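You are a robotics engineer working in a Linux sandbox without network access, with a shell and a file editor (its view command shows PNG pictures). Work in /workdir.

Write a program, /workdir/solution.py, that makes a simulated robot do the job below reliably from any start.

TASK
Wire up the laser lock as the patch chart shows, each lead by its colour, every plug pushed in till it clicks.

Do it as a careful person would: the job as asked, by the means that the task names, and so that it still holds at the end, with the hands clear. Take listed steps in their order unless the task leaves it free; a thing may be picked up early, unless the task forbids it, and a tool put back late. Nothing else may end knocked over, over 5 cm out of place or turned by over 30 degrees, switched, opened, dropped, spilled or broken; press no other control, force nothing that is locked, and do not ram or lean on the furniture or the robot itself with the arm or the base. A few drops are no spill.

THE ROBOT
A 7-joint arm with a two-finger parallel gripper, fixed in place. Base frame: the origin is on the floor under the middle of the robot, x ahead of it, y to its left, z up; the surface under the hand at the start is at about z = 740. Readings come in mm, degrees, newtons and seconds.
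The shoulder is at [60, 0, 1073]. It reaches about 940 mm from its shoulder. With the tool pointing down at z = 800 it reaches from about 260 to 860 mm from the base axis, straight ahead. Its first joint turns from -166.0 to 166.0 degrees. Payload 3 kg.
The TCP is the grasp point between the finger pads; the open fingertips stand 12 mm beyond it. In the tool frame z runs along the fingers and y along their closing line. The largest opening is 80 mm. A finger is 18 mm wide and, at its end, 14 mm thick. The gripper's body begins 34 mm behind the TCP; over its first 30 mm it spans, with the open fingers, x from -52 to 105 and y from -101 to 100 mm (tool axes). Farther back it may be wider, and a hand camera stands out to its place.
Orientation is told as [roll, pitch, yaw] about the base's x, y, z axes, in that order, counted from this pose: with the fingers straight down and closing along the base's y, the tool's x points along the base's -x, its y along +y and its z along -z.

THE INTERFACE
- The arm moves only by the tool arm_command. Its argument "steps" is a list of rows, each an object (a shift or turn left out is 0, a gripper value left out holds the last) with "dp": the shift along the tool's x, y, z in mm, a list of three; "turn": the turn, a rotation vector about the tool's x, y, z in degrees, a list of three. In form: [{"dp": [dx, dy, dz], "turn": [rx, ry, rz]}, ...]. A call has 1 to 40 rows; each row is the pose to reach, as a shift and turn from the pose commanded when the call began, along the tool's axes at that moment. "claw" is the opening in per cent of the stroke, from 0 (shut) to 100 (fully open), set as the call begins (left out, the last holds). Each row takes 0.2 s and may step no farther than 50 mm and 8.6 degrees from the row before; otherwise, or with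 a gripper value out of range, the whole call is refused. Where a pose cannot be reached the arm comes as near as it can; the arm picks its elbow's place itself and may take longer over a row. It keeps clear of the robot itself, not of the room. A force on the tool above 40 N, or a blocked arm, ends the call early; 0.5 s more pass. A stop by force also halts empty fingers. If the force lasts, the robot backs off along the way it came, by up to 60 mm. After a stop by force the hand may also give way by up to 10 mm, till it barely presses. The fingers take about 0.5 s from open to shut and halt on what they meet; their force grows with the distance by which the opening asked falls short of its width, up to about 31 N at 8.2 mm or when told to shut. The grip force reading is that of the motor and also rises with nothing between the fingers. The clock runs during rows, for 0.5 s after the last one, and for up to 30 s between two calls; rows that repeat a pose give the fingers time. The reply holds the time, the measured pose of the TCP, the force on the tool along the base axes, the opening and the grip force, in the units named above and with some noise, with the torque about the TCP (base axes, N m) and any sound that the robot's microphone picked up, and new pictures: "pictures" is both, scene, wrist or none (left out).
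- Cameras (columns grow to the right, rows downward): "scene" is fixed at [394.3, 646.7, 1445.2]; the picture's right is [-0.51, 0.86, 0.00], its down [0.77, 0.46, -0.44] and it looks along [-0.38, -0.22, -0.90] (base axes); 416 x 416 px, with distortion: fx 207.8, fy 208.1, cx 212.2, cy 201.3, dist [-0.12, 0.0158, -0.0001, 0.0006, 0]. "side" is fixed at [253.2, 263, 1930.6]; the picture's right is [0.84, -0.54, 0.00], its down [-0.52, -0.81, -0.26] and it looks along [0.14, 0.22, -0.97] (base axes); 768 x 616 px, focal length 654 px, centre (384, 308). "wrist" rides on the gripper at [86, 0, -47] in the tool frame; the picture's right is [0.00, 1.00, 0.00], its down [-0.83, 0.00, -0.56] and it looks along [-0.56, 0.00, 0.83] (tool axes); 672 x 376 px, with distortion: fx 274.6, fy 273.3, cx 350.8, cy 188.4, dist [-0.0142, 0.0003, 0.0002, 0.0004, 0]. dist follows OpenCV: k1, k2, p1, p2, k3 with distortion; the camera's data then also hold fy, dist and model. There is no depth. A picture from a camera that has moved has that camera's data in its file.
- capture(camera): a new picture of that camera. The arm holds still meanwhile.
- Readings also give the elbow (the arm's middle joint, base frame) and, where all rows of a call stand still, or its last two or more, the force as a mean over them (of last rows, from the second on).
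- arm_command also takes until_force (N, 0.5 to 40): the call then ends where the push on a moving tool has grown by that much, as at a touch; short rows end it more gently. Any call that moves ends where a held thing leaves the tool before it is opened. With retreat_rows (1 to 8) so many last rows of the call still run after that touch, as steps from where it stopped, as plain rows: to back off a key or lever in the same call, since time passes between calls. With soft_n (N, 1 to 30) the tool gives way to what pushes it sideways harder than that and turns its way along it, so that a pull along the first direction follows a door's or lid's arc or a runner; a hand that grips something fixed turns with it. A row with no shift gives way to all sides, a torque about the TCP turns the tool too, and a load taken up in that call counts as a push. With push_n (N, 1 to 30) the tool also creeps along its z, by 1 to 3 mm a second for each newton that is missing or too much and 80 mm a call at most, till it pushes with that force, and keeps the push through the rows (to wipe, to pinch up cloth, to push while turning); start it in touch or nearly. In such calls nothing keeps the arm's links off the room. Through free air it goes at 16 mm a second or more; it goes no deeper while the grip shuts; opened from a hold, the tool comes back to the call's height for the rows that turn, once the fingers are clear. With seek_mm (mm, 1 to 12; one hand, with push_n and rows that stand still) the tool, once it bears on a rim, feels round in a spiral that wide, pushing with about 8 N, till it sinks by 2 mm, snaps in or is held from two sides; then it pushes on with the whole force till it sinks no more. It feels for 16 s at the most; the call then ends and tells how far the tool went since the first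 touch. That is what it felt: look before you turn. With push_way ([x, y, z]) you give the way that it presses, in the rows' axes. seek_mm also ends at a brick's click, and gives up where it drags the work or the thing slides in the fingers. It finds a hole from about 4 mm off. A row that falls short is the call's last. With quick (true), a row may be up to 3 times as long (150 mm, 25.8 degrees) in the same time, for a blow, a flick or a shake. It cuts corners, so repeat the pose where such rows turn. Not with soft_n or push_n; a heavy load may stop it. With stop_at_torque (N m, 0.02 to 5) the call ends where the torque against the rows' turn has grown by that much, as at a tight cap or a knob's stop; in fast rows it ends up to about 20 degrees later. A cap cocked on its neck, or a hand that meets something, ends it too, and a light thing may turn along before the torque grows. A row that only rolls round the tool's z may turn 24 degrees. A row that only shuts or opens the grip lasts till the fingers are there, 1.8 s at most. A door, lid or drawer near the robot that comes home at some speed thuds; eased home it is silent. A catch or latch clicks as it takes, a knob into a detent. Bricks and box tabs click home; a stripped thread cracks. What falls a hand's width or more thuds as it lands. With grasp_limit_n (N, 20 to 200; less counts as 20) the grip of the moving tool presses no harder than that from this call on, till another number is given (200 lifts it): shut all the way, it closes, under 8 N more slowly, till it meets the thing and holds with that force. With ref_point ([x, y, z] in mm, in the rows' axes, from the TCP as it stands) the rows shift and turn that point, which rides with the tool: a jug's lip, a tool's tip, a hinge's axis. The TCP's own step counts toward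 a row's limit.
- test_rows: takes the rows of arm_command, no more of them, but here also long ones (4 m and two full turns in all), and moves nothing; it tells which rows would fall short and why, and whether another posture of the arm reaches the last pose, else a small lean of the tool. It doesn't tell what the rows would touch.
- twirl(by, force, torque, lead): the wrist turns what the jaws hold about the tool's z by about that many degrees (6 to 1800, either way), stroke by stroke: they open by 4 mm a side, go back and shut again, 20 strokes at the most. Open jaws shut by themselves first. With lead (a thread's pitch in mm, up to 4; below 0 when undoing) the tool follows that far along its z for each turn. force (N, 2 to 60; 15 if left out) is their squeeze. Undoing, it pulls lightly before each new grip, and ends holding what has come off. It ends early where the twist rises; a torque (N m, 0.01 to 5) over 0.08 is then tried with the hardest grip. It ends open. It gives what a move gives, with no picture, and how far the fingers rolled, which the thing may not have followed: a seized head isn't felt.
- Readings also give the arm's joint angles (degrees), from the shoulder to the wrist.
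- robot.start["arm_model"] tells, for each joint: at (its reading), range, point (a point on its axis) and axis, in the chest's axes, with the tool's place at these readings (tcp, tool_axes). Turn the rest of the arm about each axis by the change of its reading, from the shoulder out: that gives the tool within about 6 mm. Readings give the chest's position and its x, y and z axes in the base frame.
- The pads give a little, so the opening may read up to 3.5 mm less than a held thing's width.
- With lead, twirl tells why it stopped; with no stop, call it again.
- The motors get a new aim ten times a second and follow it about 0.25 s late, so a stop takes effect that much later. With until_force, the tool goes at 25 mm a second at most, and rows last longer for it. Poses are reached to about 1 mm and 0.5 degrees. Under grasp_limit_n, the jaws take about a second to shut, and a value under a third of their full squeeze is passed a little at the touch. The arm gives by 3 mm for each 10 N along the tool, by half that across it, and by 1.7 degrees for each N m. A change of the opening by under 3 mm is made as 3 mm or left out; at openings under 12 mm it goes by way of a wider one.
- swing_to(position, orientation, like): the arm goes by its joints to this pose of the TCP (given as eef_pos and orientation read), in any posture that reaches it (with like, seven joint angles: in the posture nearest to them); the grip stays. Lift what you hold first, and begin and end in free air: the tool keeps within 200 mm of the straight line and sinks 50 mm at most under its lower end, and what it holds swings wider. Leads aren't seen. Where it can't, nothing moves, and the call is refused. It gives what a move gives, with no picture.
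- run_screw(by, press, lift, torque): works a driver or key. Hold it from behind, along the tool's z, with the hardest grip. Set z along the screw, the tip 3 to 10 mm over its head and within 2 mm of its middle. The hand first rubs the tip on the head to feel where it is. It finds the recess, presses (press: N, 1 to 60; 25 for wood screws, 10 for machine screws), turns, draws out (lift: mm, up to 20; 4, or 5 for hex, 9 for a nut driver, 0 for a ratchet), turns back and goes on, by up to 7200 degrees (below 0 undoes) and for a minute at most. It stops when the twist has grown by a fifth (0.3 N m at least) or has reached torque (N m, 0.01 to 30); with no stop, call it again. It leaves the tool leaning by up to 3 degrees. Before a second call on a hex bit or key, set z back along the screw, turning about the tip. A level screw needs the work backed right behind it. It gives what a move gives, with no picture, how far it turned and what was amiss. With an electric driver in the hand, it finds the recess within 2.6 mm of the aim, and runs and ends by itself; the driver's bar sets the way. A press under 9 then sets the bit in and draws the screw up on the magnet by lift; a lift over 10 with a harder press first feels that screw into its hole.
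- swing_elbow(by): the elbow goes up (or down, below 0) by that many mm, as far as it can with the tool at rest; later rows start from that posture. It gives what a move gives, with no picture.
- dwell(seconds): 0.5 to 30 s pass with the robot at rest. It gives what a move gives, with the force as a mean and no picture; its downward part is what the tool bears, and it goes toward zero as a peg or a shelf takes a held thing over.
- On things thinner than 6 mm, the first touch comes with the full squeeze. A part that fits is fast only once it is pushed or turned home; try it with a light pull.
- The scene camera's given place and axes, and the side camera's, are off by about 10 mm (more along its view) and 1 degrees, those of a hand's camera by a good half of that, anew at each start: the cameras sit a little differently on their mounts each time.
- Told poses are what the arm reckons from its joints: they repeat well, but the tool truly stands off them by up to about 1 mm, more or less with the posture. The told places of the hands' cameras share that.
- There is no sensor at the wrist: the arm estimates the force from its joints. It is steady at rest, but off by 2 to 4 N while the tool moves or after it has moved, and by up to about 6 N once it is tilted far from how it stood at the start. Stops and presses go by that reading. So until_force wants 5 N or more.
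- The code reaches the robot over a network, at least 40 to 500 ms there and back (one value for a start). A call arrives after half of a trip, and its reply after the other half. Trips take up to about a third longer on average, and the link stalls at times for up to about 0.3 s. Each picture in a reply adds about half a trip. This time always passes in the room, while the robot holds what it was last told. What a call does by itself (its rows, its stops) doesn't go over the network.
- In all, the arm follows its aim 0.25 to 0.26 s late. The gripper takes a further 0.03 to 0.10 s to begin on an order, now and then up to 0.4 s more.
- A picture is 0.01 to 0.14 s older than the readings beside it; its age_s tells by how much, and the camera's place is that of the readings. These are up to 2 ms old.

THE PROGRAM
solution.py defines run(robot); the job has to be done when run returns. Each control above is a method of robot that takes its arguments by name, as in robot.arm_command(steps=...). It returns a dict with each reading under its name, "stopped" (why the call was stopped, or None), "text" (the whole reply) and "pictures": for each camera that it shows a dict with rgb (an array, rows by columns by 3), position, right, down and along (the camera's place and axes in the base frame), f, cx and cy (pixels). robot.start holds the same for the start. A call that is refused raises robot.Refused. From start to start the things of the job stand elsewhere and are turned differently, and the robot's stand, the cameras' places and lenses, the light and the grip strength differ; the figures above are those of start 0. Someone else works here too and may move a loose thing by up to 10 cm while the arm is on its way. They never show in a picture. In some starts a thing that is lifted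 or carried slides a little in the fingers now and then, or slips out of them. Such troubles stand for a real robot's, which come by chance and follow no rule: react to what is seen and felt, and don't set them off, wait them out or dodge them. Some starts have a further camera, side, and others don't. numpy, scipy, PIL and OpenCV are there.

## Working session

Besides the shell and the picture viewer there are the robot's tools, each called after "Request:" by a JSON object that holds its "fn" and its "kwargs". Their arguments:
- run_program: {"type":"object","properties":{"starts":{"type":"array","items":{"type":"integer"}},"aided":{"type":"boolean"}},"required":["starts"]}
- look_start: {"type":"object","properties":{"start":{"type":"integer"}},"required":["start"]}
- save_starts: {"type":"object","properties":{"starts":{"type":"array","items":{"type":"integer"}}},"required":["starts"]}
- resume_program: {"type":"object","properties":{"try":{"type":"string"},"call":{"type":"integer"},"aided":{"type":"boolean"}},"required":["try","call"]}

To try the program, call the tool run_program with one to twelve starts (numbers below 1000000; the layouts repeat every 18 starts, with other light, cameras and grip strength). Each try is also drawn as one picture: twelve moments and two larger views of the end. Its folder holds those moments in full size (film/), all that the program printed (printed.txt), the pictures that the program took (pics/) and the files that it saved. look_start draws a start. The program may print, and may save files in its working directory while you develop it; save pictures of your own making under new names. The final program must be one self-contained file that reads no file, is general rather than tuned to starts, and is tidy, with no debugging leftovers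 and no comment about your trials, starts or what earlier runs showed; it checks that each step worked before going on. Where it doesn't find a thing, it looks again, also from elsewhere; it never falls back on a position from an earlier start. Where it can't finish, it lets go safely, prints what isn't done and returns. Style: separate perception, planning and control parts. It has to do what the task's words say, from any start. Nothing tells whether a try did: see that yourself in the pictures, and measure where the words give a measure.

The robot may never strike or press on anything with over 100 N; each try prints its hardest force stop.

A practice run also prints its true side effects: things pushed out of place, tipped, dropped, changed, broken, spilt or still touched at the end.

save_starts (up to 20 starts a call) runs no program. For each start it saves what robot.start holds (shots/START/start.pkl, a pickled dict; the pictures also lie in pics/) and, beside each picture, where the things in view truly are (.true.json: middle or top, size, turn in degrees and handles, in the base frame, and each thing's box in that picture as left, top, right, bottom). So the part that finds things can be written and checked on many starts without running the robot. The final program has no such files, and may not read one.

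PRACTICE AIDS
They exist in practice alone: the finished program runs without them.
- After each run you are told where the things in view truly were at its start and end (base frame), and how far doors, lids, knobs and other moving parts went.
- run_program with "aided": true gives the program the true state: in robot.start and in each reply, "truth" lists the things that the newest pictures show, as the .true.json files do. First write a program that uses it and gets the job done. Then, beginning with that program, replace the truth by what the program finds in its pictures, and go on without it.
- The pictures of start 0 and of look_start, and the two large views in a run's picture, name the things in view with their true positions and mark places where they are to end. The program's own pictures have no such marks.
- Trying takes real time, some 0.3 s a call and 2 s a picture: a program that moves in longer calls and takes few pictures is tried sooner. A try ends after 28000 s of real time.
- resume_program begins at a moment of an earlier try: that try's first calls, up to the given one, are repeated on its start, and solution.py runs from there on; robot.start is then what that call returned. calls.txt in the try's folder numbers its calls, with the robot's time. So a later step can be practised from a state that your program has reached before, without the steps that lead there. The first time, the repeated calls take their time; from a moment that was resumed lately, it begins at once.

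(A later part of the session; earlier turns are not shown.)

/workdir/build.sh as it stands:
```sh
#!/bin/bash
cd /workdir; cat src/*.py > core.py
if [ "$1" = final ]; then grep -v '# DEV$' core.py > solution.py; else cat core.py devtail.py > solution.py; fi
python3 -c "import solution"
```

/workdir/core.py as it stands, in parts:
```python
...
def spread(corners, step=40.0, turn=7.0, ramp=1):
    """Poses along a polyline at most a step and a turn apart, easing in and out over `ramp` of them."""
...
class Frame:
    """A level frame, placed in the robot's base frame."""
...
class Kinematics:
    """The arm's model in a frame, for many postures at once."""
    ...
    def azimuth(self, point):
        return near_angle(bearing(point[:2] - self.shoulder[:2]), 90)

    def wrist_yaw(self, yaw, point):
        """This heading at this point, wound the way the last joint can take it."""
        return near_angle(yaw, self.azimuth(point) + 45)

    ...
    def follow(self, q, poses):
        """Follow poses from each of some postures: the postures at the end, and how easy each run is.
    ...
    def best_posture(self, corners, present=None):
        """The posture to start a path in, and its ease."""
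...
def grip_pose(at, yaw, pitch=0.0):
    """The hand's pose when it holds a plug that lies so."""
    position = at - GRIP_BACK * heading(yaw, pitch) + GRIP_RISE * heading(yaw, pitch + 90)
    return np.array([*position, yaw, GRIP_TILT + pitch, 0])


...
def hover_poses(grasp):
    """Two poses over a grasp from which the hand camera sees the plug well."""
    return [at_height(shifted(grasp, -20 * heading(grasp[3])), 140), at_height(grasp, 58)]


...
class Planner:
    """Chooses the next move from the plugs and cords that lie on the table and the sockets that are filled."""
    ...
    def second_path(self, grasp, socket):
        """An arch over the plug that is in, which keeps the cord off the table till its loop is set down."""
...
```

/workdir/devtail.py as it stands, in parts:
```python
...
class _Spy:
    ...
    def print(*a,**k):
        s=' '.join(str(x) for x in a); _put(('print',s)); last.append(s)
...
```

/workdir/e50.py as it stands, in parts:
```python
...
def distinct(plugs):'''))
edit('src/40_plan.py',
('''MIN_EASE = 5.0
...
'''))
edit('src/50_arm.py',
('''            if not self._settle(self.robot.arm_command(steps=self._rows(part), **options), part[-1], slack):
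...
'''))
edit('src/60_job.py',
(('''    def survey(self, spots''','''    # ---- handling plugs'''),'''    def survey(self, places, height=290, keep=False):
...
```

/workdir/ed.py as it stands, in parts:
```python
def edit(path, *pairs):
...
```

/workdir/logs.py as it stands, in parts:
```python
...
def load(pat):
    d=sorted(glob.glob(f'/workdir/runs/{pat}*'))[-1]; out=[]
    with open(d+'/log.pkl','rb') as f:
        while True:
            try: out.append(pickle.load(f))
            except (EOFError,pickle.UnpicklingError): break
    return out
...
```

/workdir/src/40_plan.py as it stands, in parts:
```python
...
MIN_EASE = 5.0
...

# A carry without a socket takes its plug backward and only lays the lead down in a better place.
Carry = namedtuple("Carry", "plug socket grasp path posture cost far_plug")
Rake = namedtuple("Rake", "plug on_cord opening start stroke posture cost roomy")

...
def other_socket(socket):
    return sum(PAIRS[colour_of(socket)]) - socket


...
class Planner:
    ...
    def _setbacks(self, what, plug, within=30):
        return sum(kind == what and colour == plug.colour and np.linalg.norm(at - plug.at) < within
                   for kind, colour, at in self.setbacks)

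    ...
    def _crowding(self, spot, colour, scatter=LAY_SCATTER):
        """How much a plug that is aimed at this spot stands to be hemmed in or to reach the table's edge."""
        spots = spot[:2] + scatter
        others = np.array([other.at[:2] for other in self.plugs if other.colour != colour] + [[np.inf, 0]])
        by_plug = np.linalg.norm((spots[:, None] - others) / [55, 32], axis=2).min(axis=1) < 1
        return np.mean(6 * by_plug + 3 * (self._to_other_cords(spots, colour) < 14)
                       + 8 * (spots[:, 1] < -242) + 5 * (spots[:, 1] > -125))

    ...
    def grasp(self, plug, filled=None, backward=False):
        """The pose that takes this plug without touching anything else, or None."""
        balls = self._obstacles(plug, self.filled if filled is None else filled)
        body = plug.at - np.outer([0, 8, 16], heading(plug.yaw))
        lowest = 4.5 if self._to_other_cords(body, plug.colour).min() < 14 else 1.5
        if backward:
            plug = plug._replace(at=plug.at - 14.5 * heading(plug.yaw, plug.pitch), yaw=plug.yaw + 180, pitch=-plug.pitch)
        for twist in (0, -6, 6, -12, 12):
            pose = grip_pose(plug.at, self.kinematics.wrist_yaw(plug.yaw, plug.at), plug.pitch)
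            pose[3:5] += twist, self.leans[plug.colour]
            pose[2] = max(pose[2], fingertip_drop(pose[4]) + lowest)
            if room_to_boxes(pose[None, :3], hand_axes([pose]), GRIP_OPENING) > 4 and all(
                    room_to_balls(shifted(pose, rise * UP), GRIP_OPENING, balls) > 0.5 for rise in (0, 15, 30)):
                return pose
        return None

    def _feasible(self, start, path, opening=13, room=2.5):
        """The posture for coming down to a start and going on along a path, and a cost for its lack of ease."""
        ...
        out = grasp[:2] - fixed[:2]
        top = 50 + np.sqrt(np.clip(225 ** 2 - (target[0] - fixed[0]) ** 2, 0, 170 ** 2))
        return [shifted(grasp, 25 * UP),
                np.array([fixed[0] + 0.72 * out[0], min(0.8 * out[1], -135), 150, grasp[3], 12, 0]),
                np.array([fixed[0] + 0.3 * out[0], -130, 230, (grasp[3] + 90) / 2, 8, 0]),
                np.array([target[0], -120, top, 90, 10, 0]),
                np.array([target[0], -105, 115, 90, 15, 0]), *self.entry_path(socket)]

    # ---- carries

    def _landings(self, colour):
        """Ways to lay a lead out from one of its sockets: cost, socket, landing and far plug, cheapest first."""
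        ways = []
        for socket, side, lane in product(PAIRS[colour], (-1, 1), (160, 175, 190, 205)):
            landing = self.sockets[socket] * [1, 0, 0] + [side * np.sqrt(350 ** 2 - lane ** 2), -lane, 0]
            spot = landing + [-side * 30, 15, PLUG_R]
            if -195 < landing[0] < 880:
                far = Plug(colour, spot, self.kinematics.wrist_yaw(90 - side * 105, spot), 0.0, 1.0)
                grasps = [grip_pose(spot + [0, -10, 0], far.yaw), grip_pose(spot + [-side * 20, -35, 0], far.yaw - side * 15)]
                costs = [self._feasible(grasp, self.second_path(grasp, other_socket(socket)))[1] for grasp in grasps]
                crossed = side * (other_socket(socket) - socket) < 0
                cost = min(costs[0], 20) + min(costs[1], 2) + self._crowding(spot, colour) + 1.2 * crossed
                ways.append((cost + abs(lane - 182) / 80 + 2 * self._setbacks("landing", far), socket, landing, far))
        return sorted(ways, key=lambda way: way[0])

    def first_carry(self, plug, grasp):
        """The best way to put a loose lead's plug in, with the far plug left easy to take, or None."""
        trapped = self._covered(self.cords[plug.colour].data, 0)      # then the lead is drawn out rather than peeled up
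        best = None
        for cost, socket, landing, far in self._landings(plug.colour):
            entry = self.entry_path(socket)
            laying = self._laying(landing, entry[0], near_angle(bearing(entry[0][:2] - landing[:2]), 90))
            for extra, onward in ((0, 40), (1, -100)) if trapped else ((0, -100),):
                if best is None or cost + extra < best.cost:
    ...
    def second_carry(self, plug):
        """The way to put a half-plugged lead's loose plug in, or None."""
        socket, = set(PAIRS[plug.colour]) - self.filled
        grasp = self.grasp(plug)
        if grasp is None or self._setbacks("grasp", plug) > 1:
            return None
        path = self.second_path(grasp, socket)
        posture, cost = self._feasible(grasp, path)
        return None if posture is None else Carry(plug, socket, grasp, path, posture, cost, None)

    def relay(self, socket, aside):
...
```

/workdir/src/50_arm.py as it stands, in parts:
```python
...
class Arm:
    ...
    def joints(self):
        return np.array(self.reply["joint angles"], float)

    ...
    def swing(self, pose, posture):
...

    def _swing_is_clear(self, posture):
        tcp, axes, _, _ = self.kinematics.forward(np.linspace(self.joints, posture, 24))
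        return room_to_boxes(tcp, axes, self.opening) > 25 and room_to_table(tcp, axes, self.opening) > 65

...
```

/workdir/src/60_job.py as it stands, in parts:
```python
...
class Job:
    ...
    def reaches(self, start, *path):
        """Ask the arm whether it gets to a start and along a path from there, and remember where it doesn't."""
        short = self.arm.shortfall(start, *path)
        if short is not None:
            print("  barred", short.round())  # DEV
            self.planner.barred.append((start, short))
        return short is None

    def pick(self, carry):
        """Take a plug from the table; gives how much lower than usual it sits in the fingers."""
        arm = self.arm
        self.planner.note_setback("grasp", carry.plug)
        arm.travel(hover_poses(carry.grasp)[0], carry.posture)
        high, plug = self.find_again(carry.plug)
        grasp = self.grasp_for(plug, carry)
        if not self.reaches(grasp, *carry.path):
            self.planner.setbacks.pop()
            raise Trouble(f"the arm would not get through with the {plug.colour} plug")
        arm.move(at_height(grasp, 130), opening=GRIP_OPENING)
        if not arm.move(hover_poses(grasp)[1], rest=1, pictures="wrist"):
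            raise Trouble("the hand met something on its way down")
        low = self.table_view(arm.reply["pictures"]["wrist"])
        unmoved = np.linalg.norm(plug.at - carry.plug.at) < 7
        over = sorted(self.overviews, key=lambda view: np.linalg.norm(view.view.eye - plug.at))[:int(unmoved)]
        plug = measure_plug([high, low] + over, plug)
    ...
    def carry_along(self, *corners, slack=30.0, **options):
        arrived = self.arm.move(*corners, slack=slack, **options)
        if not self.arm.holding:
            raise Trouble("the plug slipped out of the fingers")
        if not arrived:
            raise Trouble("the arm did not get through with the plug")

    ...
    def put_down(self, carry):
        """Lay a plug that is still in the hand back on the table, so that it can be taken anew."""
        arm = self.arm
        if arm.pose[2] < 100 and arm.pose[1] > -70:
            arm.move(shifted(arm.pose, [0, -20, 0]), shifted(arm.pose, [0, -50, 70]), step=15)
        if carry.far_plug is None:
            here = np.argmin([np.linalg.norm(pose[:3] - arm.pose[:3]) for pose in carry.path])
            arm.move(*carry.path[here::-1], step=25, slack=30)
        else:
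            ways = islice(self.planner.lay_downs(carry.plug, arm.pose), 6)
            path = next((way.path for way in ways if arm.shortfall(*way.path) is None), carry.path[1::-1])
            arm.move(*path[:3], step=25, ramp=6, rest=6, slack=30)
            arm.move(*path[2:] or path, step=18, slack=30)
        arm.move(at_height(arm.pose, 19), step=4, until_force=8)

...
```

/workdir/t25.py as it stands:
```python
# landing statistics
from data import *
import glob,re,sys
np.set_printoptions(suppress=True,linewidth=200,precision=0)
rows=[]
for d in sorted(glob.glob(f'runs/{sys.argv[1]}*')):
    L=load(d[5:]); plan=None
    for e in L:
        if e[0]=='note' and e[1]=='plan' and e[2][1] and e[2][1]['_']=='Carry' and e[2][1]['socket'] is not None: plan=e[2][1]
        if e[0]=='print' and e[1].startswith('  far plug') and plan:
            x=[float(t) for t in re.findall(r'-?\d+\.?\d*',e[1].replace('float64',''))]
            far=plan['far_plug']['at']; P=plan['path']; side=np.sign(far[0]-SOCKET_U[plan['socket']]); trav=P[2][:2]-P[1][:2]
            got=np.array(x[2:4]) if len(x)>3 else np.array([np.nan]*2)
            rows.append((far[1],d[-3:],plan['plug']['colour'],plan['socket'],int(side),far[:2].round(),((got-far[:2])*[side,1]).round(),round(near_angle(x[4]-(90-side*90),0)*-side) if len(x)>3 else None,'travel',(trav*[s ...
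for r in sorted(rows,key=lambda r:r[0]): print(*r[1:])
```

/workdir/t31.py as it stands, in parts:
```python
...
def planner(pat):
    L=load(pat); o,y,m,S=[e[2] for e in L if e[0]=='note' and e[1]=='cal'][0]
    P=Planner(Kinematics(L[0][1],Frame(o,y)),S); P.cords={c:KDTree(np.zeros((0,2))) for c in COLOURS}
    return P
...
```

```bash
cd /workdir && cat > t43.py <<'EOF'
from t37 import *
for pat in ('016_start151','016_start150','016_start149','016_start157','016_start156'):
    L=load(pat); o,y,m,S=[e[2] for e in L if e[0]=='note' and e[1]=='cal'][0]; P=Planner(Kinematics(L[0][1],Frame(o,y)),S); K=P.kinematics
    print(pat,K.shoulder,K.mast)
    for u,s in ((313,2),(366,1),(273,4)):
        out=[]
        for yaw in (-35,-25,-15,-5,5,15,25):
            spot=np.array([u,-170,6.5]); g=grip_pose(spot,yaw); path=P.second_path(g,s)
            e1=K.best_posture([*hover_poses(g),g,*path])[1]; e2=min(K.best_posture([*hover_poses(g),g,*path[:4]])[1],K.best_posture(path[3:])[1])
            out.append(f'{yaw}: {max(e1,-9):.0f}/{max(e2,-9):.0f}')
        print('  ',u,'  '.join(out))
EOF
python3 t43.py; python3 t25.py 016 | cut -c1-160 | head -100
```

```text
016_start151 [ 209. -604.  334.] [ -11. -439. -739.]
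   313 -35: -9/-9  -25: -9/-9  -15: -9/2  -5: -9/8  5: 8/8  15: 10/16  25: 15/18
   366 -35: -9/5  -25: -9/9  -15: -9/12  -5: 5/16  5: 8/19  15: 10/22  25: 8/22
   273 -35: -9/-9  -25: -9/-9  -15: -9/-9  -5: -9/-9  5: 3/3  15: 8/8  25: 12/11
016_start150 [ 208. -605.  333.] [ -12. -440. -740.]
   313 -35: -9/-9  -25: -9/-9  -15: -9/3  -5: 0/8  5: 9/11  15: 10/16  25: 15/18
   366 -35: -9/6  -25: -9/10  -15: -9/12  -5: 5/16  5: 9/19  15: 11/22  25: 8/22
   273 -35: -9/-9  -25: -9/-9  -15: -9/-9  -5: -9/-9  5: 5/5  15: 11/8  25: 12/11
016_start149 [  92. -512.  333.] [-180. -551. -740.]
   313 -35: 8/8  -25: 11/11  -15: 15/11  -5: 15/15  5: 14/15  15: 13/13  25: 10/10
   366 -35: 14/16  -25: 9/10  -15: 14/16  -5: 15/16  5: 16/16  15: 16/16  25: 14/16
   273 -35: 8/8  -25: 8/8  -15: 17/17  -5: 15/15  5: 13/13  15: 12/12  25: 9/9
016_start157 [ 191. -512.  333.] [ -81. -551. -740.]
   313 -35: 8/8  -25: 13/13  -15: 17/17  -5: 14/14  5: 11/11  15: 8/8  25: 8/8
   366 -35: 8/8  -25: 8/8  -15: 17/18  -5: 15/15  5: 13/12  15: 11/11  25: 9/9
   273 -35: 8/8  -25: 8/8  -15: 12/12  -5: 12/12  5: 11/11  15: 8/8  25: 8/8
016_start156 [ 158. -604.  333.] [ -62. -439. -740.]
   313 -35: 2/5  -25: 3/10  -15: 8/13  -5: 12/16  5: 17/18  15: 22/22  25: 25/25
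   366 -35: -9/11  -25: 8/10  -15: 10/16  -5: 14/21  5: 16/21  15: 18/21  25: 21/21
   273 -35: -9/-9  -25: 1/0  -15: 7/7  -5: 8/8  5: 12/12  15: 17/17  25: 19/19
152 red 4 -1 [ -68. -190.] [ 1. -9.] 9 travel [690.  24.] 27
154 red 4 1 [ 440. -190.] [  7. -12.] 19 travel [-209.   24.] 158
155 yellow 2 -1 [-161. -190.] [-20.  15.] -13 travel [766.  38.] 45
157 green 3 -1 [-121. -190.] [11. -6.] 12 travel [-85. -11.] -165
157 yellow 1 1 [ 294. -190.] [9. 1.] 8 travel [-260.  -11.] 174
158 red 4 -1 [ -68. -190.] [  5. -10.] 15 travel [703.  24.] 26
149 purple 13 -1 [ 352. -175.] [  2. -15.] 12 travel [106.   1.] -174
149 black 12 -1 [ 299. -175.] [-17. -37.] 17 travel [-359.  -34.] -174
150 purple 13 -1 [ 353. -175.] [ -1. -16.] 9 travel [50. 32.] -173
150 white 6 -1 [   2. -175.] [11.  7.] 5 travel [692.  14.] 33
151 red 0 1 [ 264. -175.] [  0. -16.] 8 travel [-290.   36.] -26
151 yellow 1 1 [ 304. -175.] [-22. -58.] 23 travel [-328.    7.] 154
152 green 5 1 [ 490. -175.] [-42. -83.] 33 travel [462.  27.] -50
152 yellow 2 1 [ 357. -175.] [-21. -58.] 26 travel [19. 21.] -47
153 blue 10 -1 [ 219. -175.] [3. 7.] 4 travel [-237.   36.] -154
153 orange 14 -1 [ 392. -175.] [ 7. -9.] 9 travel [-604.    1.] -165
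153 red 4 -1 [ -78. -175.] [ -5. -34.] 19 travel [712.  47.] 23
153 green 3 1 [ 397. -175.] [-21.  -3.] -9 travel [618.   1.] -30
154 blue 7 1 [ 570. -175.] [-27.   0.] 34 travel [480. -13.] -20
154 orange 11 -1 [ 259. -175.] [  6. -10.] 9 travel [-104.   -9.] -145
154 green 5 -1 [ -38. -175.] [-14. -26.] 12 travel [120. -14.] -174
154 yellow 2 1 [ 357. -175.] [ 9. 22.] 0 travel [-95.   1.] -27
155 red 4 1 [ 450. -175.] [-25. -73.] 41 travel [-192.   50.] 153
155 green 5 1 [ 490. -175.] [ -3. -11.] 6 travel [487. -20.] -27
155 orange 14 -1 [ 392. -175.] [2. 3.] 0 travel [-597.    1.] -136
155 purple 9 1 [ 694. -175.] [-43.  21.] -19 travel [36. 82.] 174
155 black 15 -1 [ 432. -175.] [-5. -5.] 5 travel [-284.   -7.] 13
156 black 15 -1 [ 432. -175.] [-15.   6.] -3 travel [-424.    1.] -177
156 purple 13 -1 [ 352. -175.] [ 6. 23.] -2 travel [336.  67.] 40
156 orange 14 -1 [ 392. -175.] [-8. 10.] -3 travel [-436.    1.] -109
156 red 4 -1 [ -78. -175.] [2. 1.] 0 travel [785.  99.] 31
156 green 5 1 [ 490. -175.] [ 7. 17.] 0 travel [457.  36.] -87
157 blue 10 -1 [ 219. -175.] [-16. -43.] 15 travel [-282.   19.] -158
157 white 8 -1 [ 126. -175.] [ 8. -4.] 11 travel [364.  29.] -152
157 red 4 -1 [ -78. -175.] [-17.   7.] 2 travel [670.  36.] 23
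157 purple 13 -1 [ 352. -175.] [-13.   5.] 6 travel [34.  5.] -150
158 blue 10 -1 [ 219. -175.] [-4. -7.] 4 travel [-109.   36.] -164
158 white 8 -1 [ 126. -175.] [-17. -44.] 23 travel [263.  21.] -149
158 purple 9 1 [ 694. -175.] [ 5. -9.] 10 travel [340.   1.] 5
158 yellow 2 1 [ 357. -175.] [6. 6.] 0 travel [-248.    4.] -16
158 green 3 1 [ 397. -175.] [-12. -49.] 24 travel [510.  40.] -48
159 red 4 -1 [ -78. -175.] [  0. -18.] 15 travel [674.  36.] 23
159 blue 7 1 [ 570. -175.] [-3. -2.] 7 travel [586.  34.] -7
159 white 8 -1 [ 126. -175.] [  0. -25.] 18 travel [579.  94.] 44
159 purple 9 1 [ 694. -175.] [13. 16.] 5 travel [229.  36.] -50
159 orange 14 -1 [ 392. -175.] [ -6. -23.] 9 travel [-99.  24.] -162
160 blue 7 1 [ 570. -175.] [-4. -5.] 20 travel [540.  36.] -23
160 green 5 1 [ 490. -175.] [-1. -5.] 8 travel [606.  32.] -45
160 purple 9 1 [ 694. -175.] [-6. -6.] 8 travel [ 9. 63.] 142
149 white 8 -1 [ 117. -160.] [-12. -58.] 22 travel [478.  13.] 18
149 blue 7 -1 [  33. -160.] [-0.  8.] -11 travel [ 54. -44.] -147
149 red 4 1 [ 459. -160.] [-2. -9.] 5 travel [-239.   54.] 161
150 blue 7 1 [ 579. -160.] [-2.  1.] 0 travel [569.  48.] -21
150 black 15 -1 [ 424. -160.] [ 2. -3.] 0 travel [-508.   13.] -148
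150 orange 11 1 [ 797. -160.] [-21.   7.] -7 travel [876.  32.] -29
150 red 0 1 [ 273. -160.] [ -6. -44.] 26 travel [-294.   48.] -18
151 blue 7 1 [ 579. -160.] [ -3. -17.] 4 travel [631.  13.] -7
151 black 12 -1 [ 290. -160.] [ -49. -101.] 37 travel [-276.   13.] -159
151 orange 11 1 [ 796. -160.] [-4. -6.] 0 travel [856.  13.] -18
151 white 8 -1 [ 117. -160.] [2. 5.] -1 travel [508.  24.] 39
151 green 5 1 [ 499. -160.] [-31. -14.] -4 travel [487.  42.] -44
152 black 12 1 [ 836. -160.] [ -9. -30.] 12 travel [844.  48.] -34
152 purple 9 1 [ 703. -160.] [-19. -64.] 23 travel [127.  48.] 155
152 orange 11 1 [ 796. -160.] [ 5. -1.] 3 travel [615.  13.] -25
152 white 8 -1 [ 117. -160.] [ 2. -4.] 2 travel [94. 13.] -138
152 blue 10 -1 [ 210. -160.] [ -4. -17.] 6 travel [-247.   23.] -154
153 yellow 1 1 [ 313. -160.] [-37. -83.] 27 travel [-328.   26.] 163
153 white 6 1 [ 539. -160.] [-19.   7.] -6 travel [-173.  108.] 157
153 purple 9 1 [ 703. -160.] [-12.  19.] -10 travel [ 8. 86.] 169
153 black 15 -1 [ 423. -160.] [-23. -62.] 25 travel [-498.   13.] -173
154 black 12 -1 [ 290. -160.] [ 2. -1.] 1 travel [-362.   13.] -148
154 white 8 -1 [ 117. -160.] [ 7. -5.] 5 travel [519.  29.] 32
155 blue 7 1 [ 579. -160.] [-14.  22.] -16 travel [627.   5.] -21
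156 blue 10 -1 [ 210. -160.] [-15. -21.] 0 travel [-200.   34.] -155
157 orange 11 1 [ 796. -160.] [-11. -28.] 11 travel [810.  13.] -7
158 black 12 1 [ 836. -160.] [-3. 10.] -7 travel [784.  13.] -17
158 orange 11 1 [ 796. -160.] [-10. -25.] 6 travel [902.  48.] -36
159 black 12 -1 [ 290. -160.] [  1. -12.] 5 travel [205.  31.] 16
159 green 5 1 [ 499. -160.] [-2. 23.] -10 travel [579.  48.] -49
160 white 6 1 [ 539. -160.] [-3.  4.] -2 travel [218.  48.] -49
160 yellow 1 1 [ 313. -160.] [-30.   4.] -19 travel [-334.   33.] 159
154 purple 9 1 [ 711. -145.] [-0. -4.] 0 travel [391.  26.] -36
156 yellow 1 1 [ 321. -145.] [nan nan] None travel [-338.   29.] 162
159 yellow 1 1 [ 321. -145.] [-9.  0.] -9 travel [-372.   45.] 167
160 red 4 -1 [ -95. -145.] [-17.  16.] -10 travel [728.  73.] 16
160 black 12 -1 [ 282. -145.] [-11. -21.] 6 travel [-235.   26.] -174
```

```bash
cd /workdir && cat > e51.py <<'EOF'
from ed import edit
edit('src/40_plan.py',
('''# A carry without a socket takes its plug backward and only lays the lead down in a better place.
Carry = namedtuple("Carry", "plug socket grasp path posture cost far_plug")
''','''ARCH = 4                                                # so many poses of a second plug's path lead up to its top

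# A carry without a socket only lays its lead down in a better place; from the table it takes the plug backward.
# One with a second posture changes to that at the top of its arch.
Carry = namedtuple("Carry", "plug socket grasp path posture cost far_plug second_posture", defaults=[None])
'''),
('''    # ---- carries

''','''    # ---- carries

    def _arch(self, plug, grasp, socket):
        """The carry of a lead's second plug from a grasp to a socket, or None."""
        path = self.second_path(grasp, socket)
        posture, cost = self._feasible(grasp, path)
        if posture is not None:
            return Carry(plug, socket, grasp, path, posture, cost, None)
        posture, cost = self._feasible(grasp, path[:ARCH])
        if posture is not None:
            top = self.kinematics.follow(posture[None], spread([*hover_poses(grasp), *path[:ARCH]], 50, 10))[0][0]
            second, ease = self.kinematics.best_posture(path[ARCH - 1:], top)
            between = self.kinematics.follow(np.linspace(top, second, 8), np.tile(path[ARCH - 1], (2, 1)))[1]
            if min(ease, between.min()) > MIN_EASE:
                return Carry(plug, socket, grasp, path, posture, cost + 1, None, second)
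        return None

'''),
('''                costs = [self._feasible(grasp, self.second_path(grasp, other_socket(socket)))[1] for grasp in grasps]
                crossed = side * (other_socket(socket) - socket) < 0
                cost = min(costs[0], 20) + min(costs[1], 2) + self._crowding(spot, colour) + 1.2 * crossed
''','''                usual, astray = (self._arch(far, grasp, other_socket(socket)) for grasp in grasps)
                crossed = side * (other_socket(socket) - socket) < 0
                cost = (usual.cost if usual else 20) + (astray.cost if astray else 2.5) + 1.2 * crossed + self._crowding(spot, colour)
'''),
('''        if grasp is None or self._setbacks("grasp", plug) > 1:
            return None
        path = self.second_path(grasp, socket)
        posture, cost = self._feasible(grasp, path)
        return None if posture is None else Carry(plug, socket, grasp, path, posture, cost, None)
''','''        return None if grasp is None or self._setbacks("grasp", plug) > 1 else self._arch(plug, grasp, socket)
'''),
('''        for twist in (0, -6, 6, -12, 12):
            pose = grip_pose(plug.at, self.kinematics.wrist_yaw(plug.yaw, plug.at), plug.pitch)
''','''        yaw = self.kinematics.wrist_yaw(plug.yaw, plug.at)
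        wound = yaw < self.kinematics.azimuth(plug.at) - 85             # the last joint is near its stop
        for twist in (12, 6, 0) if wound else (0, -6, 6, -12, 12):
            pose = grip_pose(plug.at, yaw, plug.pitch)
'''))
edit('src/50_arm.py',
('''    def _swing_is_clear(''','''    def change_posture(self, posture):
        """Take another posture in short swings, which keep the hand in its place."""
        pose, swings = self.pose, int(np.abs(posture - self.joints).max() / 18) + 1
        return all(self.swing(pose, like) for like in np.linspace(self.joints, posture, swings + 1)[1:])

    def _swing_is_clear('''))
edit('src/60_job.py',
('''        if not self.reaches(grasp, *carry.path):
            self.planner.setbacks.pop()''','''        if not self.reaches(grasp, *carry.path[:None if carry.second_posture is None else ARCH]):
            self.planner.setbacks.pop()'''),
('''            if carry.far_plug is None:
                self.carry_along(*carry.path, step=25, ramp=2)
''','''            if carry.second_posture is not None:
                self.carry_along(*carry.path[:ARCH], step=25, ramp=2)
                arm.change_posture(carry.second_posture)
                print("  reposture", arm.joints.round(), carry.second_posture.round())  # DEV
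                self.carry_along(*carry.path[ARCH - 1:], step=25, ramp=2)
            elif carry.far_plug is None:
                self.carry_along(*carry.path, step=25, ramp=2)
'''))
EOF
python3 e51.py && ./build.sh && time python3 t37.py && python3 t13.py 016_start150 016_start151 | cut -c1-420
```

```text
016_start150 [('yellow', [465.0, -150.0]), ('red', [437.0, -239.0]), ('red', [793.0, -245.0]), ('yellow', [811.0, -132.0]), ('green', [-115.0, -11.0]), ('green', [195.0, -187.0])]
   0.1 4 [ -87. -160.] 0.0
   0.1 4 [ -78. -175.] 0.0
   0.9 4 [ -95. -145.] 0.6
   1.3 4 [ -68. -190.] 1.0
   6.0 4 [ 440. -190.] 2.2
   7.6 4 [ 450. -175.] 2.8
   7.8 4 [ 459. -160.] 4.4
   9.7 4 [ 467. -145.] 5.8
   22.9 0 [ 273. -160.] 0.3
Carry red [ 437. -239.] c6.0 4 [ 440. -190.] [  49.    9.    1.  138.   22.   49. -145.] 4.535712957382202
016_start149 [('yellow', [457.0, -188.0]), ('green', [-116.0, -12.0]), ('orange', [-47.0, -157.0]), ('red', [799.0, -221.0]), ('green', [237.0, -63.0]), ('red', [444.0, -217.0]), ('yellow', [810.0, -148.0]), ('orange', [277.0, -18.0])]
   0.9 0 [ 264. -175.] 0.4
   1.1 0 [ 273. -160.] 0.8
   2.2 4 [ -87. -160.] 2.1
   2.5 0 [ 254. -190.] 1.1
   2.6 4 [ -95. -145.] 2.3
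   2.7 4 [ -78. -175.] 2.6
   3.3 4 [ -68. -190.] 3.0
   3.6 0 [ 281. -145.] 2.0
   5.7 4 [ 459. -160.] 4.4
Carry red [ 799. -221.] c0.9 0 [ 264. -175.] [  5.  44. -29.  97.  19.  26.  17.] 1.2134552001953125
016_start157 [('yellow', [640.0, -203.0]), ('yellow', [322.0, -46.0]), ('black', [60.0, -215.0]), ('black', [-44.0, 17.0])]
   1.3 2 [-161. -190.] 1.0
   1.7 1 [ 304. -175.] 0.7
   2.0 1 [ 313. -160.] 1.0
   2.1 2 [ 357. -175.] 0.4
   2.5 2 [ 366. -160.] 0.8
   2.9 1 [ 294. -190.] 1.3
   3.6 1 [ 321. -145.] 1.9
   3.9 2 [ 347. -190.] 1.2
   4.6 2 [ 374. -145.] 1.9
Carry yellow [ 640. -203.] c1.3 2 [-161. -190.] [ 57.  26. -59. 139.   8.  19.  61.] 1.6256206035614014
016_start151 [('yellow', [724.0, -172.0]), ('purple', [452.0, -39.0]), ('yellow', [368.0, -200.0]), ('purple', [799.0, 5.0])]
   1.3 2 [-161. -190.] 1.0
   6.0 2 [ 357. -175.] 0.4
   6.0 2 [ 366. -160.] 0.8
   6.3 1 [ 321. -145.] 1.8
   6.7 2 [ 374. -145.] 1.8
   7.0 2 [ 347. -190.] 1.2
   23.3 1 [ 304. -175.] 0.7
   23.6 1 [ 313. -160.] 1.0
   23.9 1 [ 294. -190.] 1.2
Carry yellow [ 724. -172.] c6.0 2 [ 357. -175.] [ 43.  27.  -1. 116. -33.  24.  68.] 2.2635512351989746
016_start150 16 28.1 {} [] blue>7@579,-160 c1.1; purple>13@353,-175 c0.2; rake green[197, -45] o0 c7; red>4@459,-160 c3.3; turn green@[ 430. -170.]; green>3@397,-175 c0.8; rake white[680, -45] o0 c1; white>6@530,-175 c0.1; black>15@424,-160 c0.1; rake orange[-70, -105] o0 c0; orange>11@788,-175 c0.1; yellow>2@366,-160 c5.1
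016_start151 16 21.8 {} [] black>12@827,-175 c0.1; orange>11@796,-160 c0.1; rake green[17, -61] o0 c1; red>4@459,-160 c3.8; green>5@-38,-175 c1.8; yellow>1@321,-145 c5.2; rake white[281, -68] o0 c0; white>6@539,-160 c0.1; rake purple[452, -39] o0 c1; purple>9@703,-160 c0.1; blue>7@579,-160 c0.1
real	0m19.535s
user	0m19.563s
sys	0m0.282s
```

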